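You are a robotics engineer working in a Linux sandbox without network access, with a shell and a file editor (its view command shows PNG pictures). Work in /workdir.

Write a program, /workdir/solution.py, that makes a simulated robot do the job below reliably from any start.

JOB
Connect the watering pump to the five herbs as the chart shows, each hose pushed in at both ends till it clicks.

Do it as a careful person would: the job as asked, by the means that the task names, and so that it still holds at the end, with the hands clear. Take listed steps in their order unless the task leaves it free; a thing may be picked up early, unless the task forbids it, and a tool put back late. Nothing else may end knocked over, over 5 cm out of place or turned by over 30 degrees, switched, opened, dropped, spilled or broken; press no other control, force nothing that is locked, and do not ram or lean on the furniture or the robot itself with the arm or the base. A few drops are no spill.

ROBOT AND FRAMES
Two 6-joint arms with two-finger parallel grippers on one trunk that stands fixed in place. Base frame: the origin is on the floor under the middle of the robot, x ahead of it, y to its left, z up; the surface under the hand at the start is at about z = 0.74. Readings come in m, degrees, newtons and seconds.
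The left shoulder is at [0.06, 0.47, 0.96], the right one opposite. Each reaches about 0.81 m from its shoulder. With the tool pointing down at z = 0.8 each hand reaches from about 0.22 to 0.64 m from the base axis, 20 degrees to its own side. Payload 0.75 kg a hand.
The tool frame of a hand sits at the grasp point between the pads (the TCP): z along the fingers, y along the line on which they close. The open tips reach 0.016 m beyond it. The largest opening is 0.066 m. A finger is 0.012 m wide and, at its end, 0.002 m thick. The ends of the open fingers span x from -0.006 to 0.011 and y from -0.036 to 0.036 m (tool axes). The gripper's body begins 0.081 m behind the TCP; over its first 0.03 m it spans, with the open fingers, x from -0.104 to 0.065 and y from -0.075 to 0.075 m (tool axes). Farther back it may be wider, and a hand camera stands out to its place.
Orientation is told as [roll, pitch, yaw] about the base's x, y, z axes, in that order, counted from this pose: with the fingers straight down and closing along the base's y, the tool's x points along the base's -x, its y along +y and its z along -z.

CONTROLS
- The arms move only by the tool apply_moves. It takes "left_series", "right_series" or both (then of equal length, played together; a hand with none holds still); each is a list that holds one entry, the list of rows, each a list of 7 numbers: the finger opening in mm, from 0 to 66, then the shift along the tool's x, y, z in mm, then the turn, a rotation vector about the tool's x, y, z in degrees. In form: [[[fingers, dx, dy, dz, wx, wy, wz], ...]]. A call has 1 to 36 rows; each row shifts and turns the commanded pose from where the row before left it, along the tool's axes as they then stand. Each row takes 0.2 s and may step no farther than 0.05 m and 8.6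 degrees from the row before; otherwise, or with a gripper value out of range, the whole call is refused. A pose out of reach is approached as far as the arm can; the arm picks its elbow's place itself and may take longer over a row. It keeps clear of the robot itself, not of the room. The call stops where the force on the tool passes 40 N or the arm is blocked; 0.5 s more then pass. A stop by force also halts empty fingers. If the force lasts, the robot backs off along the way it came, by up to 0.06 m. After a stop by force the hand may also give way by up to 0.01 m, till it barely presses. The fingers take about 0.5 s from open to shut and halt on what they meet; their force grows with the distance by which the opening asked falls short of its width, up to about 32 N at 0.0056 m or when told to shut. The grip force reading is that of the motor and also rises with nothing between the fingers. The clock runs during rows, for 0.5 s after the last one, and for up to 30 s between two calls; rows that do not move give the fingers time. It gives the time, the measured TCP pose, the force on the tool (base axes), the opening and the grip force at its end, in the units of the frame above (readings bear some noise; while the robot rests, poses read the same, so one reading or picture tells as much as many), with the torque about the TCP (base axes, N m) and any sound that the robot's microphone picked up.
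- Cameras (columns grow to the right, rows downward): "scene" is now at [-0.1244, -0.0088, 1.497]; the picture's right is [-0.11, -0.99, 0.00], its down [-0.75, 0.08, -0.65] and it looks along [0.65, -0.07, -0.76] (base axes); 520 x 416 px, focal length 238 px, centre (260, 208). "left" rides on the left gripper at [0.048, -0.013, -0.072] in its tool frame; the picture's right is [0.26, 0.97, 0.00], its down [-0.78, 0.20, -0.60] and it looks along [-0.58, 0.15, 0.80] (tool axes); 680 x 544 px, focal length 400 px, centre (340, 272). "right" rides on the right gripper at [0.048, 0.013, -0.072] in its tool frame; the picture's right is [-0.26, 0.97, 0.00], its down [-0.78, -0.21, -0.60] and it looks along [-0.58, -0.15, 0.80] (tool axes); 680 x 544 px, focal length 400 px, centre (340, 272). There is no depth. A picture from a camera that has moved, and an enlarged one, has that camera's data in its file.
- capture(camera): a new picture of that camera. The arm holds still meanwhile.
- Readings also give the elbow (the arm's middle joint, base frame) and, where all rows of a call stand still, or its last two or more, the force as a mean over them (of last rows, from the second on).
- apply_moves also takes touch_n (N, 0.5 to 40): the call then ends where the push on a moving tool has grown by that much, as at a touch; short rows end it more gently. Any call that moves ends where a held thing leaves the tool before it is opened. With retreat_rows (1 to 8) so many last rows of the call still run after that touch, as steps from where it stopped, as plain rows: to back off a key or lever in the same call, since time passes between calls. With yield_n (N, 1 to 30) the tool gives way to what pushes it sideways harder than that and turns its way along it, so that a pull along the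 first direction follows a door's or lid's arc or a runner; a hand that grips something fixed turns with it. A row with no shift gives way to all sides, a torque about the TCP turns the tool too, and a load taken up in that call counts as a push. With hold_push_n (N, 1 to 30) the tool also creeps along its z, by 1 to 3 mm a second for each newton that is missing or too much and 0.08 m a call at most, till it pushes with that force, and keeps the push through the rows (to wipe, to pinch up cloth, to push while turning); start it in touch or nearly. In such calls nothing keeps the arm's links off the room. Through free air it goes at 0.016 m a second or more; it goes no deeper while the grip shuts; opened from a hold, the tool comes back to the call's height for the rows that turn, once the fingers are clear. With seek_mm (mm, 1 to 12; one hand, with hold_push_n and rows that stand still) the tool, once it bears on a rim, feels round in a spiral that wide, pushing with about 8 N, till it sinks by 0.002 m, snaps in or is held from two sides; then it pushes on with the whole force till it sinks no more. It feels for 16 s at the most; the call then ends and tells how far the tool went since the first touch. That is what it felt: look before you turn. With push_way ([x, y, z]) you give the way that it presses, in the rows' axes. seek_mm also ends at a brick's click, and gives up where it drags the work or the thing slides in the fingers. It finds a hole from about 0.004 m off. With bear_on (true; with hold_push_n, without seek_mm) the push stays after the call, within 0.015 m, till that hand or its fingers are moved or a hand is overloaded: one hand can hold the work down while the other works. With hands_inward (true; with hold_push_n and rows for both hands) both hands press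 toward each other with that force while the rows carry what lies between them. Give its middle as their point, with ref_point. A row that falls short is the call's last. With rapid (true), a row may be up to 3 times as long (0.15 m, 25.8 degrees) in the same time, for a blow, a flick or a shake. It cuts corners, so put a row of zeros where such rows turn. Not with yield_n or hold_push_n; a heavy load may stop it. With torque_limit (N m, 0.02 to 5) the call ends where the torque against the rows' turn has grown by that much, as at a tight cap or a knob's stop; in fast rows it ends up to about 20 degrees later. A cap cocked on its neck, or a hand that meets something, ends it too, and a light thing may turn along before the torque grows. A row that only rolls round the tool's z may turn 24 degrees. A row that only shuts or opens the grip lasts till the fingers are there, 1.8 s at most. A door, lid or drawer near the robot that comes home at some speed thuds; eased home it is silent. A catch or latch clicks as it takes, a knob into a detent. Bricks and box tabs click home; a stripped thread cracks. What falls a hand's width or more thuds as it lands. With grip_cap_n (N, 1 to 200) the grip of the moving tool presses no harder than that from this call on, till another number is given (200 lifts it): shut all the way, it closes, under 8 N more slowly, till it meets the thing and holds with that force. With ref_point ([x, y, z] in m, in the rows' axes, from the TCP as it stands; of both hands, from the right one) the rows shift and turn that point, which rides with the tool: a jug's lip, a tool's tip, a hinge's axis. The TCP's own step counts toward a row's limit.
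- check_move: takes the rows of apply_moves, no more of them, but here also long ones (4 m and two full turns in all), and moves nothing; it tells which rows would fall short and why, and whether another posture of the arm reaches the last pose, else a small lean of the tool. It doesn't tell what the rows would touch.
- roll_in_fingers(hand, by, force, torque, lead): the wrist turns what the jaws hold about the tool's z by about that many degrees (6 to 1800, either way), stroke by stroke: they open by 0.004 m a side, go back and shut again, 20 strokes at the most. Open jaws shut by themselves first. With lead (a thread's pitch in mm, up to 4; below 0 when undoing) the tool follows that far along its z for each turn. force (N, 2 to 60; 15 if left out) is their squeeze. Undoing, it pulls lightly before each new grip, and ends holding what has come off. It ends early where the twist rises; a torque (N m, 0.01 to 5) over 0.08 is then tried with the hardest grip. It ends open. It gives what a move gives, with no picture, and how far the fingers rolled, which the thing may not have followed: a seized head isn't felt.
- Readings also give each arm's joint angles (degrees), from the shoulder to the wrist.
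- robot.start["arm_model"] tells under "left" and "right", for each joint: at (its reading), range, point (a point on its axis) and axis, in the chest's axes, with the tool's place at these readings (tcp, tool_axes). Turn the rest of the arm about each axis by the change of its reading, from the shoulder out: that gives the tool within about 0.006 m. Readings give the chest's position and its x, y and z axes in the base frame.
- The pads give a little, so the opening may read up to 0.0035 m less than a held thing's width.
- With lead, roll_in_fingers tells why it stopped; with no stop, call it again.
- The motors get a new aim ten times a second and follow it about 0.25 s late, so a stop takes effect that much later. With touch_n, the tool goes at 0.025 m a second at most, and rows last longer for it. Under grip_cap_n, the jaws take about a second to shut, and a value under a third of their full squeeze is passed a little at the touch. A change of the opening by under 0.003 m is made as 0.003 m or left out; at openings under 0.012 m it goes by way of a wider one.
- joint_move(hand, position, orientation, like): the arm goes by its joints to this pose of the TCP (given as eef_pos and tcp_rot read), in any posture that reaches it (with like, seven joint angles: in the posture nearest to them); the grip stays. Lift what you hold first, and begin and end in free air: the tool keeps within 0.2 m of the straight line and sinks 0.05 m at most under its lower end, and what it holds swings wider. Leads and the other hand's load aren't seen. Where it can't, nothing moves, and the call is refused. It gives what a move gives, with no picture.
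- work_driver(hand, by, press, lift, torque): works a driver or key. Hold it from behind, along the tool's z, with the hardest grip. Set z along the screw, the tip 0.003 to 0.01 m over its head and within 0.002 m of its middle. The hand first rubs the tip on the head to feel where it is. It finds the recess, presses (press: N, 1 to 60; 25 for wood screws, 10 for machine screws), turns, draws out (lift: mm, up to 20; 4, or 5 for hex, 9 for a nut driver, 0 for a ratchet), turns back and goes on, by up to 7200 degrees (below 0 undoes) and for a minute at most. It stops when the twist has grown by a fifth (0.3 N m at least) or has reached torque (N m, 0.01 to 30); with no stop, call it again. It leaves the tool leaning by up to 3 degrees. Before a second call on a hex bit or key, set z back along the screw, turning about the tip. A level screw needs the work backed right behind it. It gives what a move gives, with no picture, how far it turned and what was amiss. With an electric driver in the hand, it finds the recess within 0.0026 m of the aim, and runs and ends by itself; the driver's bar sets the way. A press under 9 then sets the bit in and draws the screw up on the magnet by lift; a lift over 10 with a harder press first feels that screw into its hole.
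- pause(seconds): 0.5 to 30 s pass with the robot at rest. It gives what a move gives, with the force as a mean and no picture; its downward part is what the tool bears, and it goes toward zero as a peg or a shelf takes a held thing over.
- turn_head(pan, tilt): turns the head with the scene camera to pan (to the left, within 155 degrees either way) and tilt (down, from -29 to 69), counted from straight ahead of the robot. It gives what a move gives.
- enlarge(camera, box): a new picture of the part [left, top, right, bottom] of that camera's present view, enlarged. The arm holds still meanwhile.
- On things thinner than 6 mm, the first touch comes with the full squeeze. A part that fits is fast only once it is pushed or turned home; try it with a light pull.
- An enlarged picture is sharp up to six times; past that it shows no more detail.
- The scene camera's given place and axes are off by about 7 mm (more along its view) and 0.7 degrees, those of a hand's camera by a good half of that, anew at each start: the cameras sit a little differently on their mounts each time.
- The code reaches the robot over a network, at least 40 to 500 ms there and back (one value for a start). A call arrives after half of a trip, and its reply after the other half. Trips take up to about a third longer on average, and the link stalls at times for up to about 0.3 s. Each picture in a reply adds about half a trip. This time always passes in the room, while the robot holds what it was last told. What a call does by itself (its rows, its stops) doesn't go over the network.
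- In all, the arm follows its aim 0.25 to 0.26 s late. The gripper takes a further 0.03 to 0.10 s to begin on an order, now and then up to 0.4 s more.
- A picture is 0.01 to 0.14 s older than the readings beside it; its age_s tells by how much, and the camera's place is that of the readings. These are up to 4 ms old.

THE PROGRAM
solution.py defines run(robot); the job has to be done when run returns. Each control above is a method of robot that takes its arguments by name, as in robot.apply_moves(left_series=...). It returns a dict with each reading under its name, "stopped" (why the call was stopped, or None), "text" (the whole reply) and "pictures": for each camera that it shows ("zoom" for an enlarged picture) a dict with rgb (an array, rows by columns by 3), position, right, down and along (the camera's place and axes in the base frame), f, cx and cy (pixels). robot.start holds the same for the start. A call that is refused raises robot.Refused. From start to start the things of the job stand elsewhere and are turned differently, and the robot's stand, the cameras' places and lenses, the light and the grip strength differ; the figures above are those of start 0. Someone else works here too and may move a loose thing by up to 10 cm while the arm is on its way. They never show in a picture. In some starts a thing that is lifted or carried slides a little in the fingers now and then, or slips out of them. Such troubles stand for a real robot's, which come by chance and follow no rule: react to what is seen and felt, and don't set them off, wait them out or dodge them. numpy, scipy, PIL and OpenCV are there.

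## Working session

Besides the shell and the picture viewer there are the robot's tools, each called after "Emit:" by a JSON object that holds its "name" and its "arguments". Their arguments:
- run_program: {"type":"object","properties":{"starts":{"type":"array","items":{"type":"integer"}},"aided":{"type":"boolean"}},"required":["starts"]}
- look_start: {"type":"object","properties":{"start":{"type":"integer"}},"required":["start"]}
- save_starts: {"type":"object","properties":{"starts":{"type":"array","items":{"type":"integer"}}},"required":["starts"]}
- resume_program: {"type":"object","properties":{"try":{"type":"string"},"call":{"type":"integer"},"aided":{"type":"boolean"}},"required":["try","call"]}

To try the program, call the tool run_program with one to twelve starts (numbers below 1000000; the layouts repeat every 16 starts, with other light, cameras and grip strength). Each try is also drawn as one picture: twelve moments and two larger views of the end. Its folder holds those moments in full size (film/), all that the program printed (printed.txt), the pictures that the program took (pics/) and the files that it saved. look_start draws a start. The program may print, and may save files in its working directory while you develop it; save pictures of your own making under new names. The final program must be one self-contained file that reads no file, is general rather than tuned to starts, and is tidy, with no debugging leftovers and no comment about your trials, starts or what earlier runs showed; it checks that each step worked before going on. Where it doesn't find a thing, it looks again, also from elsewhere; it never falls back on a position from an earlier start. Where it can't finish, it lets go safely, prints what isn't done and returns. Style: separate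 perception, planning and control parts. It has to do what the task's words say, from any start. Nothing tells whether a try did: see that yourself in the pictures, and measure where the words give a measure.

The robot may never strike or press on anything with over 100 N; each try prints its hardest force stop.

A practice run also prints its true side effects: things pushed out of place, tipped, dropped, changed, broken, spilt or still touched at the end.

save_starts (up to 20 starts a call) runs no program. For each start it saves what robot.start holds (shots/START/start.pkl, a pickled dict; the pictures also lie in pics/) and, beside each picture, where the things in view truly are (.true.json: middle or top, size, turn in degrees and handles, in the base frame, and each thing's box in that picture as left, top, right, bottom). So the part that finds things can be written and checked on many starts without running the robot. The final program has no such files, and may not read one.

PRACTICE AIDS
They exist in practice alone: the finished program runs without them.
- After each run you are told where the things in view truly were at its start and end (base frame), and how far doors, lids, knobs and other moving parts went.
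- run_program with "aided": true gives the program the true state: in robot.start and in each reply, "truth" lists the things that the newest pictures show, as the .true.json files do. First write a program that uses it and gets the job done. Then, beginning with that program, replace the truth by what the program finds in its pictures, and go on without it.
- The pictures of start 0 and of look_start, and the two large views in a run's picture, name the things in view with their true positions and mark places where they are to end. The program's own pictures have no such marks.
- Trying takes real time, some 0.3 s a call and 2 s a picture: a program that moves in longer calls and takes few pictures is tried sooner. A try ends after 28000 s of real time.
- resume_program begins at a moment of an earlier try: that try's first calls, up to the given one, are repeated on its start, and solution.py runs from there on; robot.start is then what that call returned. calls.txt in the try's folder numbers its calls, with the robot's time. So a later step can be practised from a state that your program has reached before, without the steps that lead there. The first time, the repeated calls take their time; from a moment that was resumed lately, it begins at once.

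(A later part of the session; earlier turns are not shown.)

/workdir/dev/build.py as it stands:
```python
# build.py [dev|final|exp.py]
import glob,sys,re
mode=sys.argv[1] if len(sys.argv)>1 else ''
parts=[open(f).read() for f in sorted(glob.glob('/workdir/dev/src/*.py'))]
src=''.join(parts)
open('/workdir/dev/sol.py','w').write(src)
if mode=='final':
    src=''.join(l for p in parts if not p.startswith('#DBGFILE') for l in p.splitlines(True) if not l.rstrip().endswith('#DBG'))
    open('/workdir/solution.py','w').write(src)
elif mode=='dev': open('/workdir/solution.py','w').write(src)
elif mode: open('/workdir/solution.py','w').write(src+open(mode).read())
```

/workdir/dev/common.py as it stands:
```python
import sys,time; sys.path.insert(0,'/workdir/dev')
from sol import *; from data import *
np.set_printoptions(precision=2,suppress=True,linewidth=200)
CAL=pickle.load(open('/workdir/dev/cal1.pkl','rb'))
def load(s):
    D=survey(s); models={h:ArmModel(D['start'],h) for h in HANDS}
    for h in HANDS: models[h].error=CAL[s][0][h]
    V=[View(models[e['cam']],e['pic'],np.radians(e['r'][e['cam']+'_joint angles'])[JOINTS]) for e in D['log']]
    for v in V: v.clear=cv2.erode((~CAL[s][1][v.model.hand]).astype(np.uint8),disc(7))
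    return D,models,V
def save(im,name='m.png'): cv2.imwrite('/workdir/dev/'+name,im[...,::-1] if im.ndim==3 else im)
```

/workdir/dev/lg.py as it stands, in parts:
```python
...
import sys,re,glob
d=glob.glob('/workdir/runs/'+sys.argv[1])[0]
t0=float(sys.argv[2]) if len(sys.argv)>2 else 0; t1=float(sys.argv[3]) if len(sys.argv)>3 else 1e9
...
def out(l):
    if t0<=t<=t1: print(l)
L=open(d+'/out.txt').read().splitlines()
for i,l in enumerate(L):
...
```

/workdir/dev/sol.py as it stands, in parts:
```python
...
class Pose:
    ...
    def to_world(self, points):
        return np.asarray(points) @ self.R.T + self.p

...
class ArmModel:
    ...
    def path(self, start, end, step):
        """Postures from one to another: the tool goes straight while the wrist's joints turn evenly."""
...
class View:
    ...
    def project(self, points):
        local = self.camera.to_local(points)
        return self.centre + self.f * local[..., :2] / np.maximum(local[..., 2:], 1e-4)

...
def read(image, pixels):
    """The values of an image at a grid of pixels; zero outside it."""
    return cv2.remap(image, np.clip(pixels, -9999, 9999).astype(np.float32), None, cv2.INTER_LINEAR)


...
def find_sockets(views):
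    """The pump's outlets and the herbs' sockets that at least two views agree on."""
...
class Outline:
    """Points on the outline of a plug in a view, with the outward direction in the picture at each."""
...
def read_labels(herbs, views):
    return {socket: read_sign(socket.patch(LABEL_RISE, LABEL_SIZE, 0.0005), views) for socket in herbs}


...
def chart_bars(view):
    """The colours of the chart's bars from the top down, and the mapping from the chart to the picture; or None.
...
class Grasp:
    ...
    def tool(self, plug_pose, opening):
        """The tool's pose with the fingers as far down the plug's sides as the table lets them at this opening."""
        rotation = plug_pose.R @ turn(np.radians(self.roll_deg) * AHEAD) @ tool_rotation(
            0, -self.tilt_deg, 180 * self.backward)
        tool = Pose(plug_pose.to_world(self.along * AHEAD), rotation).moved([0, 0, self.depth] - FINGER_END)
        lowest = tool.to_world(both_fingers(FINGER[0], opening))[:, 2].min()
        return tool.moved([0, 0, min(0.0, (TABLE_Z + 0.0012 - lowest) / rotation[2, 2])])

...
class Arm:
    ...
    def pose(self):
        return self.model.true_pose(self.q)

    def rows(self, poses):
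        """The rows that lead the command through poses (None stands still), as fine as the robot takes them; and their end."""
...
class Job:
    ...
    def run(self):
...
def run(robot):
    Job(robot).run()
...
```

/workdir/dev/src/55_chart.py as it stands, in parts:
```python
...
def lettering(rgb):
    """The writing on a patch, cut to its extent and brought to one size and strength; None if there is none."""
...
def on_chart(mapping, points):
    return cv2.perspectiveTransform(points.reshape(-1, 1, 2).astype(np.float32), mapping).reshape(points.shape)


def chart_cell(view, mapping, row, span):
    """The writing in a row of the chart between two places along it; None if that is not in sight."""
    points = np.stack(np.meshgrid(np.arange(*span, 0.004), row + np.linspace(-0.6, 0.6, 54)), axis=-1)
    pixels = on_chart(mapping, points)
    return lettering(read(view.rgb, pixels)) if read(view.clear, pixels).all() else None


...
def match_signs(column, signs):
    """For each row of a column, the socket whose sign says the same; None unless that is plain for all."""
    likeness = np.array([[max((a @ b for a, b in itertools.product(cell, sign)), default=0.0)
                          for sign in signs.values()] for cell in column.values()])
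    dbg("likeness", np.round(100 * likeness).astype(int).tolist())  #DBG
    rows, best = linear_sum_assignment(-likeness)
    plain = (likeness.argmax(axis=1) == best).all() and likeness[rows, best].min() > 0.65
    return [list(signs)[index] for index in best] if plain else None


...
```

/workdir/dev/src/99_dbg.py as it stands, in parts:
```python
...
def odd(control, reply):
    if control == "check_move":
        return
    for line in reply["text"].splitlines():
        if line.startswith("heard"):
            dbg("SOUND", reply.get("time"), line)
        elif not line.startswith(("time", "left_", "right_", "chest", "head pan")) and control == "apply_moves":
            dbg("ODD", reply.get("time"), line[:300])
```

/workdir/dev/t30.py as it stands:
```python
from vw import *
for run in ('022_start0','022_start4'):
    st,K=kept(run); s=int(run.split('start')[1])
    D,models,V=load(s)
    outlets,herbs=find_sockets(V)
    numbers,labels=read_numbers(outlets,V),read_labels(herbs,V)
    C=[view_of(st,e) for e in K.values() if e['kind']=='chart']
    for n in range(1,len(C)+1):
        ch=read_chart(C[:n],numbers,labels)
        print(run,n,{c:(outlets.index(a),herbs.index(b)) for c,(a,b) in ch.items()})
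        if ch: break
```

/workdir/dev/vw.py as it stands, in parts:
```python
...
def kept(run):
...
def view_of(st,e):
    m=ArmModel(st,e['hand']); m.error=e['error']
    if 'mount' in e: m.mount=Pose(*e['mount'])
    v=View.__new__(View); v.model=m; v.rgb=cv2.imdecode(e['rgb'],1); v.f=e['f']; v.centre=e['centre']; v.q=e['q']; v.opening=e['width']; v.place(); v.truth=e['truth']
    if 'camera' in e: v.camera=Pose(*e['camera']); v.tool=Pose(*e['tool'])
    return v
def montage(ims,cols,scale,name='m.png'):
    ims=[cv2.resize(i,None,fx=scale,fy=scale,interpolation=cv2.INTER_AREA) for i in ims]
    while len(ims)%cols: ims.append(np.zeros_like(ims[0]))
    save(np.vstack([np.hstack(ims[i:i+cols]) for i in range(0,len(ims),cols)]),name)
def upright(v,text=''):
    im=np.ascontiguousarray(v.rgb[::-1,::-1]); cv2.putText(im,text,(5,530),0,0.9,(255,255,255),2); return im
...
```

```bash
cd /workdir/dev && grep -h likeness ../runs/024_start3/out.txt ../runs/024_start8/out.txt | cut -c1-200 | sed -n '1,4p;13,18p;27,30p'; python vw.py 024_start3 4 0.45 chart && cp m.png m0.png && python vw.py 024_start8 4 0.45 chart && python - <<'E'
from PIL import Image
a=Image.open('m0.png');b=Image.open('m.png')
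c=Image.new('RGB',(max(a.width,b.width),a.height+b.height));c.paste(a,(0,0));c.paste(b,(0,a.height));c.save('m.png')
E
```

```text
likeness [[0, 0, 0, 0, 0], [0, 0, 0, 0, 0], [0, 0, 0, 0, 0], [0, 0, 0, 0, 0], [0, 0, 0, 0, 0]]
likeness [[0, 0, 0, 0, 0], [0, 0, 0, 0, 0], [0, 0, 0, 0, 0], [0, 0, 0, 0, 0], [0, 0, 0, 0, 0]]
likeness [[99, 29, 8, -8, -9], [30, 99, 62, -6, 0], [2, 64, 98, 13, 43], [-7, 1, 47, -4, 98], [-14, 1, 12, 99, -7]]
likeness [[0, 0, 0, 0, 0], [0, 0, 0, 0, 0], [8, -3, 5, 14, 88], [-8, -4, -6, 93, 6], [11, 92, 52, 1, 2]]
likeness [[98, 33, 8, -7, -5], [27, 98, 56, -7, 5], [8, 56, 98, 26, 50], [-7, -1, 44, -3, 98], [-16, 0, 20, 98, -1]]
likeness [[0, 0, 0, 0, 0], [0, 0, 0, 0, 0], [6, 1, 7, 13, 96], [-3, -5, -7, 97, 14], [10, 97, 51, 0, 0]]
likeness [[98, 33, 13, -6, -5], [27, 99, 57, -7, 5], [12, 56, 98, 26, 50], [-7, -1, 45, -3, 98], [-14, 0, 23, 98, -1]]
likeness [[0, 0, 0, 0, 0], [0, 0, 0, 0, 0], [6, 1, 7, 13, 96], [-3, -5, -7, 97, 14], [10, 97, 51, 0, 0]]
likeness [[99, 33, 13, -3, -5], [30, 99, 59, -1, 5], [13, 64, 99, 26, 50], [-7, 3, 50, -3, 99], [-5, 0, 23, 99, -1]]
likeness [[0, 0, 0, 0, 0], [0, 0, 0, 0, 0], [6, 1, 7, 14, 97], [-3, -5, -5, 97, 14], [10, 98, 52, 0, 0]]
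```

View /workdir/dev/m.png

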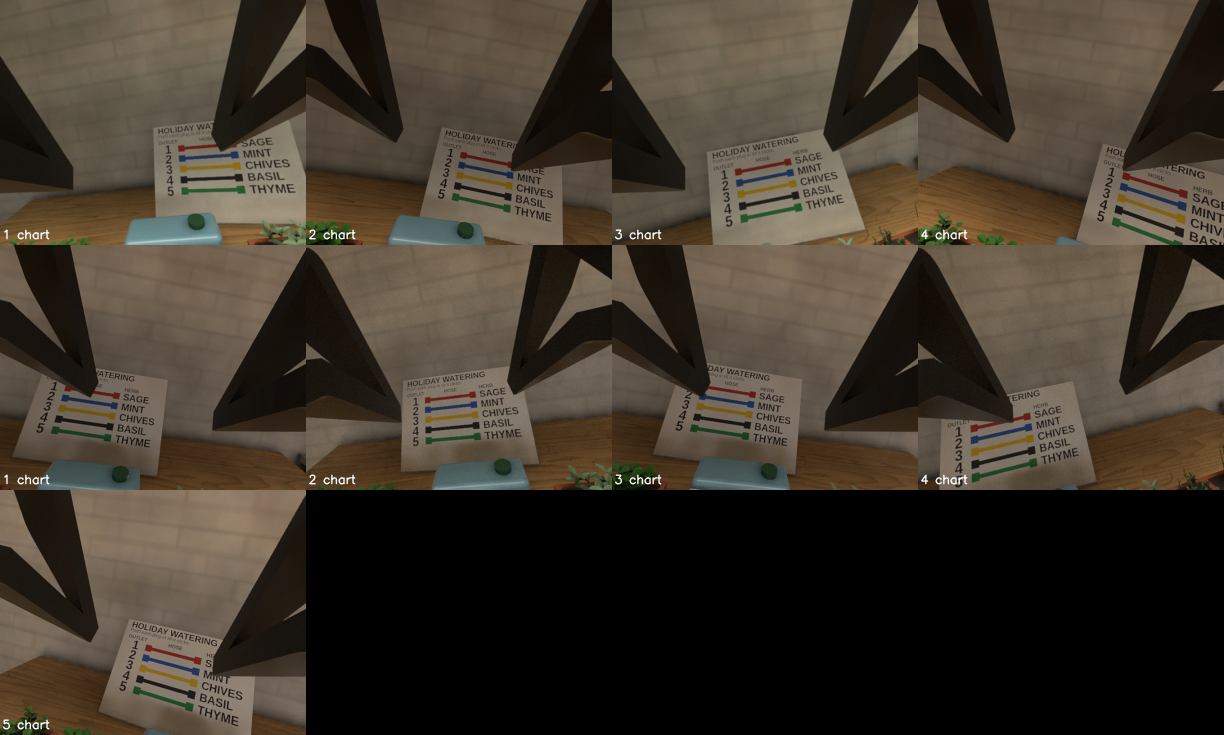

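```bash
cd /workdir/dev && python - <<'E'
p='src/55_chart.py'; s=open(p).read()
s=s.replace('''    """The writing in a row of the chart between two places along it; None if that is not in sight."""''','''    """The writing in a row of the chart between two places along it; None if there is none in sight."""''')
s=s.replace('''    pixels = on_chart(mapping, points)
    return lettering(read(view.rgb, pixels)) if read(view.clear, pixels).all() else None
''','''    return lettering(read(view.rgb, on_chart(mapping, points)))
''')
s=s.replace("likeness[rows, best].min() > 0.65","likeness[rows, best].min() > 0.75")
open(p,'w').write(s)
E
python build.py && sed -i "s/for run in (.*):/for run in ('022_start0','022_start4','024_start3','024_start8'):/" t30.py && sed -i "s/^from vw import \*/from vw import *\nsol.dbg=lambda *a: print('   ',np.max(a[1],axis=1),np.sort(a[1],axis=1)[:,-2])/" t30.py && python t30.py; cat t25.py | head -30
```

```text
    [100  99  98  98  98] [31 59 61 49 17]
    [99 98 92 97 99] [51 10 14 17 52]
022_start0 1 {'red': (0, 2), 'blue': (1, 0), 'yellow': (2, 4), 'green': (4, 3), 'black': (3, 1)}
    [98 99 98 98 98] [22 61 58 49 18]
    [89 99 97 98 96] [47  8 16 13 50]
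022_start4 1 {'red': (0, 2), 'blue': (1, 0), 'yellow': (2, 4), 'green': (4, 3), 'black': (3, 1)}
    [0 0 0 0 0] [0 0 0 0 0]
    [0 0 0 0 0] [0 0 0 0 0]
024_start3 1 {}
    [99 98 99 99 98] [29 60 62 48 20]
    [ 9 11 86 93 95] [ 8  5 13  5 52]
024_start3 2 {}
    [99 99 99 99 98] [29 60 63 49 25]
    [98 11 92 96 98] [52  9 14  6 54]
024_start3 3 {}
    [100  99  99  99  99] [29 60 63 49 25]
    [98 12 92 96 98] [52 11 14  6 54]
024_start3 4 {}
    [0 0 0 0 0] [0 0 0 0 0]
    [0 0 0 0 0] [0 0 0 0 0]
024_start8 1 {}
    [99 98 98 98 99] [30 56 57 44 22]
    [97 95 93 97 97] [50 13 13 11 53]
024_start8 2 {'red': (0, 2), 'blue': (1, 0), 'yellow': (2, 4), 'green': (4, 3), 'black': (3, 1)}
from common import *
for s in (0,4,7,1):
    D,models,V=load(s); o,h=find_sockets(V); B=Bench(o,h)
    from sol import AT_CHART,AT_FRONT
    for side in (0,-0.12,0.12):
        place=o[2].pose.to_world([0.3,side,0.1])
        print(s,side,[(hd[0],np.round(t.p,2).tolist()) for hd in HANDS for t in viewpoints(models[hd],B,place,*AT_CHART)][:4])
    print([sum(1 for hd in HANDS for t in viewpoints(models[hd],B,k.pose.p+0.032*UP,*AT_FRONT)) for k in o+h],[sum(1 for hd in HANDS for t in viewpoints(models[hd],B,k.plug_pose(0.012).p,*AT_FRONT)) for k in o+h], [np.round(t.p,2).tolist() for t in viewpoints(models['left'],B,h[0].plug_pose(0.012).p,*AT_FRONT)])
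```

```bash
cd /workdir/dev && for s in 0 2 4 5 6 7; do echo "== $s"; python lg.py 024_start$s | sed 's/grip [0-9.]* x [-0-9.]* z [-0-9.]* tilt [0-9.]* //; s/S[0-9.]* snap/snap/; s/IS [a-z]* //g' | cut -c1-230; done
```

```text
== 0
ODD 2.4 right joints allow a turn about the tool's z of: [16 ODD 3.9 left joints allow a turn about the tool's z of: [210 ODD 6.7 left joints allow a turn about the tool's z of: [260 ODD 9.1 left joints allow a turn about the tool
ODD 101.6 right joints allow a turn about the tool's z of: [ ODD 104.9 right joints allow a turn about the tool's z of: [ ODD 107.5 right joints allow a turn about the tool's z of: [ ODD 110.0 right joints allow a turn about the t
ODD 155.2 right joints allow a turn about the tool's z of: [ ODD 157.1 left joints allow a turn about the tool's z of: [1 L ODD 160.0 left joints allow a turn about the tool's z of: [1 PLAN t160.0 red y77 (348,322) l 27/0 F ODD 16
ODD 215.7 left joints allow a turn about the tool's z of: [1 ODD 218.2 right joints allow a turn about the tool's z of: [ L ODD 220.9 right joints allow a turn about the tool's z of: [ PLAN t220.9 red y-189 (467,-286) r 27/18 F OD
ODD 277.6 right joints allow a turn about the tool's z of: [ L ODD 280.4 right joints allow a turn about the tool's z of: [ PLAN t280.4 black y-31 (396,-298) r 27/0 F ODD 285.4 right joints allow a turn about the tool's z of: [ OD
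ODD 349.5 right joints allow a turn about the tool's z of: [ ODD 351.8 left joints allow a turn about the tool's z of: [2 L ODD 354.8 left joints allow a turn about the tool's z of: [2 PLAN t354.8 black y200 (402,308) l 27/-10 F O
ODD 407.2 left joints allow a turn about the tool's z of: [2 L ODD 410.2 left joints allow a turn about the tool's z of: [2 PLAN t410.2 yellow y5 (301,180) l 27/0 F ODD 414.5 left joints allow a turn about the tool's z of: [3 ODD 
ODD 462.3 left joints allow a turn about the tool's z of: [1 ODD 464.2 right joints allow a turn about the tool's z of: [ L ODD 466.9 right joints allow a turn about the tool's z of: [ PLAN t466.9 yellow y-390 (351,-390) r 27/0 F 
ODD 517.0 right joints allow a turn about the tool's z of: [ ODD 519.2 left joints allow a turn about the tool's z of: [2 L ODD 521.9 left joints allow a turn about the tool's z of: [2 PLAN t521.9 green y-66 (257,241) l 27/10 F OD
ODD 599.3 left joints allow a turn about the tool's z of: [1 ODD 601.1 right joints allow a turn about the tool's z of: [ L ODD 604.0 right joints allow a turn about the tool's z of: [ L ODD 606.9 right joints allow a turn about t
ODD 664.5 right joints allow a turn about the tool's z of: [ L ODD 667.1 right joints allow a turn about the tool's z of: [ PLAN t667.1 blue y41 (225,-234) r 27/-18 F ODD 671.0 right joints allow a turn about the tool's z of: [ OD
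ODD 720.1 right joints allow a turn about the tool's z of: [ ODD 722.2 left joints allow a turn about the tool's z of: [2 L ODD 724.9 left joints allow a turn about the tool's z of: [2 PLAN t724.9 blue y300 (210,370) l -12/12 F OD
ODD 750.9 left joints allow a turn about the tool's z of: [2 ODD 752.4 left joints allow a turn about the tool's z of: [2 ODD 754.2 left joints allow a turn about the tool's z of: [2 ODD 757.0 left joints allow a turn about the to
ODD 810.8 left joints allow a turn about the tool's z of: [2 [0 0 0] q 0.95 ODD 812.7 left joints allow a turn about the tool's z of: [2 [0.5 -1 0] q 0.51 [0.5 0 0] q 0.95 [0.5 0 0] q 0.68 ODD 815.9 left joints allow a turn about 

== 2
ODD 2.7 right joints allow a turn about the tool's z of: [16 ODD 4.4 left joints allow a turn about the tool's z of: [210 ODD 7.2 left joints allow a turn about the tool's z of: [260 ODD 9.7 left joints allow a turn about the tool
ODD 103.8 right joints allow a turn about the tool's z of: [ ODD 107.6 left joints allow a turn about the tool's z of: [2  chart {'red': (0, 2), 'blue': (1, 0), 'yellow': (2, 4), 'green': (4, 3), 'black': (3, 1)}
ODD 111.7 left joints allow a turn about the tool's z of: [1 L ODD 114.6 left joints allow a turn about the tool's z of: [1 PLAN t114.6 red y121 (336,357) l 27/0 F ODD 119.7 left joints allow a turn about the tool's z of: [3 ODD 1
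ODD 169.8 left joints allow a turn about the tool's z of: [1 ODD 172.5 right joints allow a turn about the tool's z of: [ L ODD 175.3 right joints allow a turn about the tool's z of: [ PLAN t175.3 red y-145 (460,-242) r 27/18 F OD
ODD 231.2 right joints allow a turn about the tool's z of: [ L ODD 234.2 right joints allow a turn about the tool's z of: [ PLAN t234.2 black y13 (333,-261) r 27/0 F ODD 239.1 right joints allow a turn about the tool's z of: [ ODD
ODD 289.9 right joints allow a turn about the tool's z of: [ ODD 292.0 left joints allow a turn about the tool's z of: [2 L ODD 295.1 left joints allow a turn about the tool's z of: [2 L ODD 298.1 left joints allow a turn about th
ODD 355.9 left joints allow a turn about the tool's z of: [2 L ODD 358.8 left joints allow a turn about the tool's z of: [2 PLAN t358.8 yellow y49 (316,191) l 27/0 F ODD 363.3 left joints allow a turn about the tool's z of: [3 ODD
ODD 409.3 left joints allow a turn about the tool's z of: [1 ODD 411.0 right joints allow a turn about the tool's z of: [ L ODD 413.7 right joints allow a turn about the tool's z of: [ PLAN t413.7 yellow y-345 (299,-382) r 27/0 F 
ODD 466.9 right joints allow a turn about the tool's z of: [ ODD 469.1 left joints allow a turn about the tool's z of: [2 L ODD 472.1 left joints allow a turn about the tool's z of: [2 PLAN t472.1 green y-22 (246,234) l 27/10 F OD
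ODD 534.6 left joints allow a turn about the tool's z of: [1 ODD 536.7 right joints allow a turn about the tool's z of: [ L ODD 539.4 right joints allow a turn about the tool's z of: [ PLAN t539.4 green y-245 (229,-402) r 27/-18 F
ODD 596.3 right joints allow a turn about the tool's z of: [ L ODD 599.1 right joints allow a turn about the tool's z of: [ PLAN t599.1 blue y85 (211,-232) r 22/-18 F ODD 603.2 right joints allow a turn about the tool's z of: [ OD
ODD 650.5 right joints allow a turn about the tool's z of: [ ODD 650.5 stops so far: 1, the hardest at 40 N ODD 652.0 right joints allow a turn about the tool's z of: [ ODD 652.0 stops so far: 1, the hardest at 40 N ODD 653.7 righ
ODD 697.5 left joints allow a turn about the tool's z of: [2 ODD 697.5 stops so far: 1, the hardest at 40 N L ODD 700.5 left joints allow a turn about the tool's z of: [2 ODD 700.5 stops so far: 1, the hardest at 40 N PLAN t700.5 
ODD 730.9 left joints allow a turn about the tool's z of: [2 ODD 730.9 stops so far: 1, the hardest at 40 N ODD 732.5 left joints allow a turn about the tool's z of: [2 ODD 732.5 stops so far: 1, the hardest at 40 N ODD 734.4 left
ODD 794.4 left joints allow a turn about the tool's z of: [2 ODD 794.4 stops so far: 1, the hardest at 40 N [1 -1 0] q 0.99 ODD 796.5 left joints allow a turn about the tool's z of: [2 ODD 796.5 stops so far: 1, the hardest at 40 

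== 4
ODD 2.6 right joints allow a turn about the tool's z of: [16 ODD 4.7 left joints allow a turn about the tool's z of: [210 ODD 7.3 left joints allow a turn about the tool's z of: [260 ODD 9.5 left joints allow a turn about the tool
ODD 99.9 right joints allow a turn about the tool's z of: [1 ODD 102.9 left joints allow a turn about the tool's z of: [2 ODD 105.2 left joints allow a turn about the tool's z of: [2  chart {'red': (0, 2), 'blue': (1, 0), 'yellow'
ODD 109.3 left joints allow a turn about the tool's z of: [1 ODD 111.5 right joints allow a turn about the tool's z of: [ L ODD 114.0 right joints allow a turn about the tool's z of: [ PLAN t114.0 red y-98 (449,-332) r 27/18 F ODD
ODD 171.9 right joints allow a turn about the tool's z of: [ ODD 174.3 left joints allow a turn about the tool's z of: [2 L ODD 177.1 left joints allow a turn about the tool's z of: [2 PLAN t177.1 red y169 (464,322) l -12/-32 T OD
ODD 204.2 left joints allow a turn about the tool's z of: [1 ODD 205.7 left joints allow a turn about the tool's z of: [1 ODD 207.6 left joints allow a turn about the tool's z of: [1 ODD 211.2 left joints allow a turn about the to
ODD 264.3 left joints allow a turn about the tool's z of: [1 L ODD 266.9 left joints allow a turn about the tool's z of: [1 PLAN t266.9 yellow y97 (438,445) l 27/-10 F ODD 272.0 left joints allow a turn about the tool's z of: [3 O
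ODD 319.3 left joints allow a turn about the tool's z of: [1 ODD 322.3 right joints allow a turn about the tool's z of: [ L ODD 324.9 right joints allow a turn about the tool's z of: [ PLAN t324.9 yellow y-298 (291,-140) r 27/-10 
ODD 375.6 right joints allow a turn about the tool's z of: [ L ODD 378.2 right joints allow a turn about the tool's z of: [ PLAN t378.2 black y60 (428,-152) r 27/0 F ODD 381.5 right joints allow a turn about the tool's z of: [ ODD
ODD 425.8 right joints allow a turn about the tool's z of: [ ODD 427.6 left joints allow a turn about the tool's z of: [1 L ODD 430.2 left joints allow a turn about the tool's z of: [1 PLAN t430.2 black y292 (358,359) l 27/0 F ODD
ODD 477.5 left joints allow a turn about the tool's z of: [2 L ODD 479.9 left joints allow a turn about the tool's z of: [2 PLAN t479.9 green y24 (223,373) l 27/18 F ODD 484.5 left joints allow a turn about the tool's z of: [3 ODD
ODD 536.0 left joints allow a turn about the tool's z of: [1 ODD 538.6 right joints allow a turn about the tool's z of: [ L ODD 541.3 right joints allow a turn about the tool's z of: [ L ODD 544.1 right joints allow a turn about t
ODD 597.6 right joints allow a turn about the tool's z of: [ L ODD 600.3 right joints allow a turn about the tool's z of: [ PLAN t600.3 blue y133 (235,-348) r 0/-12 F ODD 604.1 right joints allow a turn about the tool's z of: [ OD
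ODD 628.0 right joints allow a turn about the tool's z of: [ ODD 629.6 right joints allow a turn about the tool's z of: [ ODD 631.6 right joints allow a turn about the tool's z of: [ ODD 635.2 right joints allow a turn about the t
ODD 688.4 left joints allow a turn about the tool's z of: [2 L ODD 691.2 left joints allow a turn about the tool's z of: [2 L ODD 694.0 left joints allow a turn about the tool's z of: [2 PLAN t694.0 blue y392 (220,301) l -12/12 F 
ODD 718.1 left joints allow a turn about the tool's z of: [2 ODD 719.7 left joints allow a turn about the tool's z of: [2 ODD 721.5 left joints allow a turn about the tool's z of: [2 ODD 723.7 left joints allow a turn about the to
ODD 774.3 left joints allow a turn about the tool's z of: [2 [1 -1 0] q 0.86 ODD 776.2 left joints allow a turn about the tool's z of: [2 [1 -1 0] q 0.44 ODD 778.4 left joints allow a turn about the tool's z of: [2 [-0.5 0 0] q 0.

== 5
ODD 2.6 right joints allow a turn about the tool's z of: [16 ODD 3.9 left joints allow a turn about the tool's z of: [210 ODD 6.0 left joints allow a turn about the tool's z of: [260 ODD 7.7 left joints allow a turn about the tool
ODD 86.7 right joints allow a turn about the tool's z of: [1 ODD 90.5 right joints allow a turn about the tool's z of: [1 ODD 93.3 left joints allow a turn about the tool's z of: [22 ODD 95.8 left joints allow a turn about the too
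ODD 108.7 right joints allow a turn about the tool's z of: [ L ODD 110.9 right joints allow a turn about the tool's z of: [ PLAN t110.9 black y11 (387,-276) r 27/0 F ODD 115.2 right joints allow a turn about the tool's z of: [ ODD
ODD 154.5 right joints allow a turn about the tool's z of: [ ODD 156.7 left joints allow a turn about the tool's z of: [1 L ODD 159.1 left joints allow a turn about the tool's z of: [2 L ODD 160.6 left joints allow a turn about th
ODD 207.0 right joints allow a turn about the tool's z of: [ ODD 208.1 right joints allow a turn about the tool's z of: [ ODD 209.9 right joints allow a turn about the tool's z of: [ L ODD 212.0 right joints allow a turn about the
ODD 257.6 right joints allow a turn about the tool's z of: [ ODD 260.0 left joints allow a turn about the tool's z of: [2 L ODD 262.1 left joints allow a turn about the tool's z of: [2 PLAN t262.1 red y119 (386,270) l 27/0 F ODD 2
ODD 304.8 left joints allow a turn about the tool's z of: [1 L ODD 307.2 left joints allow a turn about the tool's z of: [2 L ODD 309.5 left joints allow a turn about the tool's z of: [1 L ODD 311.5 left joints allow a turn about 
ODD 352.8 left joints allow a turn about the tool's z of: [1 ODD 354.9 right joints allow a turn about the tool's z of: [ L ODD 357.1 right joints allow a turn about the tool's z of: [ PLAN t357.1 yellow y-347 (378,-230) r 27/0 F 
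ODD 396.6 right joints allow a turn about the tool's z of: [ ODD 398.2 left joints allow a turn about the tool's z of: [1 L ODD 400.2 left joints allow a turn about the tool's z of: [1 PLAN t400.2 green y-24 (337,354) l 27/0 F ODD
ODD 445.0 left joints allow a turn about the tool's z of: [1 ODD 447.2 right joints allow a turn about the tool's z of: [ L ODD 449.3 right joints allow a turn about the tool's z of: [ L ODD 451.4 right joints allow a turn about t
ODD 491.2 right joints allow a turn about the tool's z of: [ L ODD 493.1 right joints allow a turn about the tool's z of: [ PLAN t493.1 blue y83 (287,-314) r 27/0 F ODD 497.4 right joints allow a turn about the tool's z of: [ ODD 
ODD 536.2 right joints allow a turn about the tool's z of: [ ODD 538.2 left joints allow a turn about the tool's z of: [2 L ODD 540.3 left joints allow a turn about the tool's z of: [2 PLAN t540.3 blue y342 (263,284) l 27/18 F ODD
ODD 583.1 left joints allow a turn about the tool's z of: [1 L ODD 585.2 left joints allow a turn about the tool's z of: [1 PLAN t585.2 black y242 (529,407) l 25/-42 F ODD 593.1 left joints allow a turn about the tool's z of: [6 O
ODD 664.0 left joints allow a turn about the tool's z of: [2 ODD 665.2 left joints allow a turn about the tool's z of: [2 ODD 667.0 left joints allow a turn about the tool's z of: [2 ODD 668.5 left joints allow a turn about the to
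ODD 673.3 left joints allow a turn about the tool's z of: [2 ODD 674.4 left joints allow a turn about the tool's z of: [2 ODD 676.2 left joints allow a turn about the tool's z of: [2 ODD 677.4 left joints allow a turn about the to
ODD 763.7 left joints allow a turn about the tool's z of: [2 [-0.5 -1 0] q 0.85 [0.5 0 0] q 0.51 ODD 765.8 left joints allow a turn about the tool's z of: [2 [1 0 0] q 0.90 [0 0 0] q 0.94 ODD 767.1 left joints allow a turn about t

== 6
ODD 3.0 right joints allow a turn about the tool's z of: [16 ODD 4.7 left joints allow a turn about the tool's z of: [210 ODD 6.8 left joints allow a turn about the tool's z of: [260 ODD 8.6 left joints allow a turn about the tool
ODD 91.1 right joints allow a turn about the tool's z of: [1 ODD 94.2 left joints allow a turn about the tool's z of: [23  chart {'red': (0, 2), 'blue': (1, 0), 'yellow': (2, 4), 'green': (4, 3), 'black': (3, 1)}
ODD 97.2 left joints allow a turn about the tool's z of: [19 L ODD 99.5 left joints allow a turn about the tool's z of: [19 PLAN t99.5 red y172 (436,370) l 27/-18 F ODD 105.2 left joints allow a turn about the tool's z of: [3 ODD 
ODD 146.7 left joints allow a turn about the tool's z of: [1 ODD 149.1 right joints allow a turn about the tool's z of: [ L ODD 151.4 right joints allow a turn about the tool's z of: [ PLAN t151.4 red y-94 (360,-256) r 27/0 F ODD 
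ODD 196.1 right joints allow a turn about the tool's z of: [ L ODD 198.3 right joints allow a turn about the tool's z of: [ PLAN t198.3 black y64 (405,-249) r 27/10 F ODD 203.1 right joints allow a turn about the tool's z of: [ OD
ODD 241.4 right joints allow a turn about the tool's z of: [ ODD 241.4 stops so far: 1, the hardest at 40 N ODD 242.6 right joints allow a turn about the tool's z of: [ ODD 242.6 stops so far: 1, the hardest at 40 N ODD 244.2 righ
ODD 285.8 left joints allow a turn about the tool's z of: [2 ODD 285.8 stops so far: 1, the hardest at 40 N L ODD 288.2 left joints allow a turn about the tool's z of: [2 ODD 288.2 stops so far: 1, the hardest at 40 N L ODD 290.5 
ODD 335.7 left joints allow a turn about the tool's z of: [1 ODD 335.7 stops so far: 1, the hardest at 40 N L ODD 337.9 left joints allow a turn about the tool's z of: [1 ODD 337.9 stops so far: 1, the hardest at 40 N PLAN t337.9 
ODD 381.0 left joints allow a turn about the tool's z of: [1 ODD 381.0 stops so far: 1, the hardest at 40 N ODD 383.6 right joints allow a turn about the tool's z of: [ ODD 383.6 stops so far: 1, the hardest at 40 N L ODD 385.6 ri
ODD 428.4 right joints allow a turn about the tool's z of: [ ODD 428.4 stops so far: 1, the hardest at 40 N ODD 429.8 left joints allow a turn about the tool's z of: [1 ODD 429.8 stops so far: 1, the hardest at 40 N L ODD 431.9 le
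ODD 475.8 left joints allow a turn about the tool's z of: [1 ODD 475.8 stops so far: 1, the hardest at 40 N ODD 478.7 right joints allow a turn about the tool's z of: [ ODD 478.7 stops so far: 1, the hardest at 40 N L ODD 481.1 ri
ODD 527.0 right joints allow a turn about the tool's z of: [ ODD 527.0 stops so far: 1, the hardest at 40 N L ODD 529.4 right joints allow a turn about the tool's z of: [ ODD 529.4 stops so far: 1, the hardest at 40 N PLAN t529.4 
ODD 550.5 right joints allow a turn about the tool's z of: [ ODD 550.5 stops so far: 1, the hardest at 40 N ODD 551.9 right joints allow a turn about the tool's z of: [ ODD 551.9 stops so far: 1, the hardest at 40 N ODD 553.5 righ
ODD 602.3 left joints allow a turn about the tool's z of: [2 ODD 602.3 stops so far: 1, the hardest at 40 N L ODD 604.6 left joints allow a turn about the tool's z of: [2 ODD 604.6 stops so far: 1, the hardest at 40 N PLAN t604.6 
ODD 623.6 left joints allow a turn about the tool's z of: [2 ODD 623.6 stops so far: 1, the hardest at 40 N ODD 625.1 left joints allow a turn about the tool's z of: [2 ODD 625.1 stops so far: 1, the hardest at 40 N ODD 626.8 left
ODD 688.5 left joints allow a turn about the tool's z of: [2 ODD 688.5 stops so far: 1, the hardest at 40 N [1 -1 0] q 0.96 ODD 689.9 left joints allow a turn about the tool's z of: [2 ODD 689.9 stops so far: 1, the hardest at 40 

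== 7
ODD 1.6 right joints allow a turn about the tool's z of: [16 ODD 3.4 left joints allow a turn about the tool's z of: [210 ODD 6.0 left joints allow a turn about the tool's z of: [260 ODD 8.2 left joints allow a turn about the tool
ODD 91.4 right joints allow a turn about the tool's z of: [1 ODD 93.8 left joints allow a turn about the tool's z of: [21 ODD 96.6 left joints allow a turn about the tool's z of: [26 ODD 98.8 left joints allow a turn about the too
ODD 191.9 right joints allow a turn about the tool's z of: [ ODD 194.3 right joints allow a turn about the tool's z of: [ ODD 196.9 right joints allow a turn about the tool's z of: [  chart {'red': (0, 2), 'blue': (1, 0), 'yellow'
ODD 201.2 right joints allow a turn about the tool's z of: [ L ODD 204.0 right joints allow a turn about the tool's z of: [ PLAN t204.0 black y-131 (362,-419) r 27/-18 F ODD 208.5 right joints allow a turn about the tool's z of: [
ODD 210.4 right joints allow a turn about the tool's z of: [ ODD 211.8 right joints allow a turn about the tool's z of: [ ODD 213.6 right joints allow a turn about the tool's z of: [ ODD 215.0 right joints allow a turn about the t
ODD 232.4 right joints allow a turn about the tool's z of: [ ODD 233.8 right joints allow a turn about the tool's z of: [ ODD 235.6 right joints allow a turn about the tool's z of: [ ODD 237.0 right joints allow a turn about the t
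ODD 254.5 right joints allow a turn about the tool's z of: [ ODD 255.9 right joints allow a turn about the tool's z of: [ ODD 257.7 right joints allow a turn about the tool's z of: [ ODD 259.1 right joints allow a turn about the t
ODD 276.6 right joints allow a turn about the tool's z of: [ ODD 278.0 right joints allow a turn about the tool's z of: [ ODD 279.6 right joints allow a turn about the tool's z of: [ ODD 281.0 right joints allow a turn about the t
ODD 346.1 left joints allow a turn about the tool's z of: [2 L ODD 348.8 left joints allow a turn about the tool's z of: [2 PLAN t348.8 red y-23 (290,213) l 27/0 F ODD 353.4 left joints allow a turn about the tool's z of: [3 ODD 3
ODD 399.6 left joints allow a turn about the tool's z of: [1 ODD 401.8 right joints allow a turn about the tool's z of: [ L ODD 404.6 right joints allow a turn about the tool's z of: [ L ODD 407.1 right joints allow a turn about t
ODD 456.8 right joints allow a turn about the tool's z of: [ ODD 459.4 left joints allow a turn about the tool's z of: [2 L ODD 462.2 left joints allow a turn about the tool's z of: [2 PLAN t462.2 green y-167 (353,173) l 25/0 F OD
ODD 486.4 left joints allow a turn about the tool's z of: [3 ODD 488.0 left joints allow a turn about the tool's z of: [3 ODD 490.0 left joints allow a turn about the tool's z of: [3 ODD 493.6 left joints allow a turn about the to
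ODD 588.5 right joints allow a turn about the tool's z of: [ L ODD 591.4 right joints allow a turn about the tool's z of: [ PLAN t591.4 yellow y-491 (361,-423) r 12/22 F ODD 594.7 right joints allow a turn about the tool's z of: [
ODD 623.4 right joints allow a turn about the tool's z of: [ ODD 624.8 right joints allow a turn about the tool's z of: [ ODD 626.6 right joints allow a turn about the tool's z of: [ ODD 629.3 right joints allow a turn about the t
ODD 686.4 right joints allow a turn about the tool's z of: [ ODD 689.3 left joints allow a turn about the tool's z of: [2 L ODD 693.1 left joints allow a turn about the tool's z of: [1 ODD 694.9 right joints allow a turn about the
ODD 747.7 right joints allow a turn about the tool's z of: [ L ODD 750.2 right joints allow a turn about the tool's z of: [ PLAN t750.2 green y-391 (232,-441) r 27/-18 F ODD 754.8 right joints allow a turn about the tool's z of: [
ODD 776.6 right joints allow a turn about the tool's z of: [ ODD 778.0 right joints allow a turn about the tool's z of: [ ODD 779.8 right joints allow a turn about the tool's z of: [ ODD 785.0 right joints allow a turn about the t
ODD 842.3 right joints allow a turn about the tool's z of: [ L ODD 844.9 right joints allow a turn about the tool's z of: [ PLAN t844.9 blue y-59 (216,-487) r 25/-22 F checks2 ODD 850.4 right joints allow a turn about the tool's z
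ODD 899.3 right joints allow a turn about the tool's z of: [ ODD 902.5 left joints allow a turn about the tool's z of: [2 L ODD 905.1 left joints allow a turn about the tool's z of: [2 PLAN t905.1 blue y199 (209,136) l 25/12 T ODD
ODD 933.4 left joints allow a turn about the tool's z of: [5 ODD 935.0 left joints allow a turn about the tool's z of: [5 ODD 936.8 left joints allow a turn about the tool's z of: [5 ODD 942.4 left joints allow a turn about the to
ODD 1011.9 left joints allow a turn about the tool's z of: [ ODD 1013.7 right joints allow a turn about the tool's z of:  L ODD 1016.5 right joints allow a turn about the tool's z of:  PLAN t1016.5 black y-131 (377,-389) r 27/0 F 
ODD 1066.2 right joints allow a turn about the tool's z of:  ODD 1068.8 left joints allow a turn about the tool's z of: [ [0 0 0] q 0.97 ODD 1070.6 left joints allow a turn about the tool's z of: [ [0.5 0 0] q 0.70 ODD 1074.1 left
```

```bash
cd /workdir/dev && sed -i 's/elif not line.startswith(("time", "left_", "right_", "chest", "head pan"))/elif not line.startswith(("time", "left", "right", "chest", "head pan", "stops so far", "stopped in"))/' src/99_dbg.py && sed -i "s/^L=open(d+'\/out.txt').read().splitlines()/L=[l for l in open(d+'\/out.txt').read().splitlines() if 'joints allow' not in l and 'stops so far' not in l]/" lg.py && cat > an.py <<'E'
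# anomalies only: an.py RUNPREFIX
import sys,subprocess,glob,re,os
for d in sorted(glob.glob('/workdir/runs/'+sys.argv[1]+'*'),key=lambda d:int(d.split('start')[1])):
    if not os.path.exists(d+'/out.txt'): continue
    L=subprocess.run(['python','lg.py',os.path.basename(d)],capture_output=True,text=True).stdout.splitlines()
    F=[int(m.group(1)) for l in L for m in [re.search(r' p (\d+) \[',l)] if m]
    print('==',os.path.basename(d),'forces',F,'relays',sum(' laid ' in l for l in L),[l[l.index('END'):] for l in L if 'END' in l])
    for l in L:
        if re.search(r'SETBACK|RIM|ODD|BACKING|GIVING|CAME|pop|(L ){5}',l):
            l=re.sub(r'(L ){4,}',lambda m:'L*%d '%(len(m.group(0))//2),l)
            l=re.sub(r'grip (\S+) x \S+ z \S+ tilt \S+ ',r'w\1 ',l); l=re.sub(r'stopped: stopped in row \d+ \(\w+ hand\):','',l)
            print('  ',l[:270])
E
python an.py 024; grep -h ODD ../runs/024*/out.txt | grep -v "joints allow\|stops so far" | sed 's/[0-9.]\+/N/g' | sort | uniq -c | cut -c1-220
```

```text
== 024_start0 forces [26, 23, 16, 11, 20, 16, 26, 23, 16, 11] relays 1 ['END 832.6 0']
   L PLAN t280.4 black y-31 (396,-298) r 27/0 F w0.0147 roll 0 cost 0.0 RIM e[6.4 0.6 -1.2] S338.0 snap p 16 [12.9 0.5 -1.5] h(2.9 12.0 27.5 q0.44 #23) DONE black t 346.0
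   L PLAN t521.9 green y-66 (257,241) l 27/10 F w0.0152 roll -16 cost 2.2 RIM e[4.1 -0.1 0.1] S587.1 snap p 26 [12.4 0.1 -0.3] h(4.2 13.2 27.6 q0.32 #49) DONE green t 595.4
== 024_start2 forces [23, 20, 16, 26, 11, 20, 29, 23, 26, 23, 16] relays 1 ['END 812.7 0']
   L PLAN t599.1 blue y85 (211,-232) r 22/-18 F w0.0157 roll 24 cost 3.7 e[3.6 0.5 -0.6] p 26 [9.6 1 -1] ODD 649.1 stopped in row 3 (right hand): the force on the to h(3.1 14.8 22.7 q0.24 #56) SETBACK the right arm  the force on the tool passed its limit at 40 N (the readi
== 024_start3 forces [] relays 0 ['END 132.5 0']
    GIVING UP the chart cannot be read
== 024_start4 forces [23, 23, 16, 11, 16, 11, 23, 20, 16, 20] relays 3 ['END 795.7 0']
== 024_start5 forces [16, 23, 20, 11, 11, 23, 11, 16, 20, 23] relays 1 ['END 780.1 0']
   L*18  SETBACK no loose black plug is in sight
   L PLAN t585.2 black y242 (529,407) l 25/-42 F w0.0145 roll 0 cost 0.0 RIM RIM e[1.4 -4.5 2.4] RIM h(-3.8 10.1 3.6 q0.19 #89) SETBACK the black plug has shifted in the fingers
   IS black [0.5 1 0] q 0.02 IS black [1 1 0] q 0.00 IS black [1 -2 0] q 0.01 L*13 PLAN t715.3 black y242 (287,291) l 27/0 F w0.0156 roll 8 cost 0.6 e[5.6 -0.3 -0.3] S755.0 snap p 23 [12.9 -0.9 -1.2] h(4.5 8.9 30.1 q0.35 #110) DONE black t 761.9
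== 024_start6 forces [16, 20, 29, 26, 16, 16, 16, 20, 20, 11, 20] relays 2 ['END 703.6 0']
   L PLAN t198.3 black y64 (405,-249) r 27/10 F w0.0152 roll 16 cost 2.0 e[3.5 0.1 0.3] p 29 [8.1 1.7 -1.8] ODD 240.1 stopped in row 3 (right hand): the force on the to h(4.0 12.9 27.5 q0.39 #19) SETBACK the right arm  the force on the tool passed its limit at 40 N (the re
   L PLAN t630.8 blue y395 (305,325) l 27/0 F w0.0147 roll 16 cost 1.2 RIM e[4.7 0 -0.3] S679.4 snap p 20 [12.8 -0.1 0] h(4.7 9.9 27.7 q0.32 #79) DONE blue t 686.4
== 024_start7 forces [16, 20, 16, 23, 23, 23, 11, 20, 16, 16] relays 4 ['END 1088.2 0']
   L PLAN t204.0 black y-131 (362,-419) r 27/-18 F  SETBACK the black plug does not lie where it lay
   L PLAN t223.7 black y-131 (361,-419) r 27/-18 F  SETBACK the black plug does not lie where it lay
   L PLAN t245.8 black y-131 (361,-419) r 27/-18 F  SETBACK the black plug does not lie where it lay
   L PLAN t268.0 black y-131 (362,-419) r 27/-18 F  SETBACK the black plug does not lie where it lay
   L PLAN t944.9 blue y199 (306,149) l 27/0 F w0.0147 roll 0 cost 0.2 RIM e[5.6 0.2 -0.4] S1001.4 snap p 16 [12.5 0.4 -0.3] h(4.5 10.3 27.3 q0.34 #91) DONE blue t 1009.3
== 024_start8 forces [] relays 0 ['END 153.7 0']
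    GIVING UP the chart cannot be read
      2 ODD N stopped in row N (right hand): the force on the tool passed its limit at N N (the readings are from after the stop); the commanded pose is now the measured one
```

```bash
cd /workdir/dev && cat > t31.py <<'E'
from vw import *
sol.dbg=lambda *a: None
st,K=kept('024_start3'); rows=[]
for n in (2,3):
    v=view_of(st,K[n]); cols,m=chart_bars(v)
    r=[]
    for row in range(5):
        pts=np.stack(np.meshgrid(np.arange(1.03,1.8,0.004),row+np.linspace(-0.6,0.6,54)),axis=-1)
        im=read(v.rgb,on_chart(m,pts)); L=lettering(im)
        L=np.zeros((20,64)) if L is None else L.reshape(20,64)
        L=cv2.resize(np.clip(128+L*2500,0,255).astype(np.uint8),im.shape[1::-1])
        r.append(np.vstack([np.clip(im*1.8,0,255).astype(np.uint8),np.dstack([L]*3)]))
    rows.append(np.hstack(r))
D,models,V=load(3); o,h=find_sockets(V); lab=read_labels(h,V); print([len(x) for x in lab.values()])
save(np.vstack(rows))
E
python t31.py; grep -h likeness ../runs/024_start7/out.txt | tail -4 | cut -c1-150; grep -c . ../runs/024_start7/out.txt; python lg.py 024_start7 0 1 | head -3 | cut -c1-200; grep -h "^calib" ../runs/024_*/out.txt;  grep -h "pick sees" ../runs/024_start7/out.txt | head -6
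```

```text
[0, 3, 3, 2, 2]
likeness [[100, 32, 16, -1, -5], [29, 98, 61, -3, 4], [13, 63, 99, 19, 50], [-5, 6, 50, 0, 99], [0, -4, 21, 99, -4]]
likeness [[0, 0, 0, 0, 0], [98, 9, 4, -3, 13], [7, 4, 8, 20, 93], [1, -4, -4, 96, 14], [8, 99, 53, -2, 0]]
likeness [[100, 32, 16, -1, -5], [29, 98, 61, -3, 8], [13, 65, 99, 19, 50], [-5, 6, 50, 0, 99], [5, -4, 21, 99, -4]]
likeness [[0, 50, 97, -9, 8], [98, 9, 4, -2, 14], [7, 4, 8, 20, 93], [1, -4, -4, 96, 14], [8, 99, 53, -1, 0]]
925
 calibration 0.41 sockets 5 4
 calibration 0.45 sockets 5 5
 chart {'red': (0, 2), 'blue': (1, 0), 'yellow': (2, 4), 'green': (4, 3), 'black': (3, 1)}
calibration 0.41 sockets 5 5
calibration 0.43 sockets 5 5
calibration 0.43 sockets 5 5
calibration 0.45 sockets 5 5
calibration 0.44 sockets 5 5
calibration 0.47 sockets 5 5
calibration 0.41 sockets 5 4
calibration 0.45 sockets 5 5
calibration 0.39 sockets 5 5
pick sees [-0.2 -0.2  0. ] yaw -98.0 q 0.34 | truth-est [-9.8 -4.4  0. ] tilt 90 #5
pick sees [ 2.8 -0.2  0. ] yaw -113.0 q 0.37 | truth-est [-12.4  -4.4   0. ] tilt 90 #7
pick sees [ 1.  -0.2  0. ] yaw -116.0 q 0.34 | truth-est [-13.4  -4.2   0. ] tilt 90 #8
pick sees [2.6 0.  0. ] yaw -113.5 q 0.39 | truth-est [-12.2  -4.4   0. ] tilt 90 #10
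pick sees [ 1.  -0.6  0. ] yaw -114.5 q 0.34 | truth-est [-13.2  -3.8   0. ] tilt 90 #11
pick sees [ 2.  -0.6  0. ] yaw -114.5 q 0.37 | truth-est [-12.  -4.   0.] tilt 90 #13
```

View /workdir/dev/m.png

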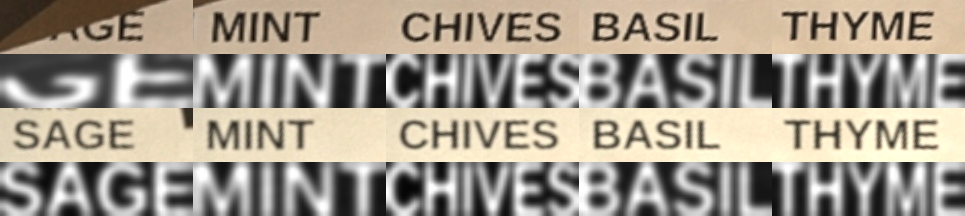

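```bash
cd /workdir/dev && cat > t32.py <<'E'
from vw import *
sol.dbg=lambda *a: None
def draw(v,pose,col=(0,255,255)):
    im=v.rgb.copy()
    for p in v.project(pose.to_world(Outline(v,pose).points)): cv2.circle(im,tuple(np.round(p).astype(int)),1,col,-1)
    v.rgb=im
def show(run,ns):
    st,K=kept(run); out=[]
    for n in ns:
        e=K[n]; v=view_of(st,e)
        if 'plug' in e: draw(v,Pose(*e['plug']))
        if 'held' in e: draw(v,v.tool@Pose(*e['held']))
        v.rgb=np.clip(v.rgb*(110/np.median(v.rgb[v.clear>0]))**0.7,0,255).astype(np.uint8)
        out.append(upright(v,'%d %s %s'%(n,e['kind'],e.get('colour',''))))
    return out
if __name__=='__main__':
    ims=[]
    for a in sys.argv[3:]:
        run,ns=a.split(':'); ims+=show(run,[int(n) for n in ns.split(',')])
    montage(ims,int(sys.argv[1]),float(sys.argv[2]))
E
python t32.py 4 0.45 024_start7:4,5,7,8 024_start5:10,11,80,81,82,83,84,89
```

```text
(no output)
```

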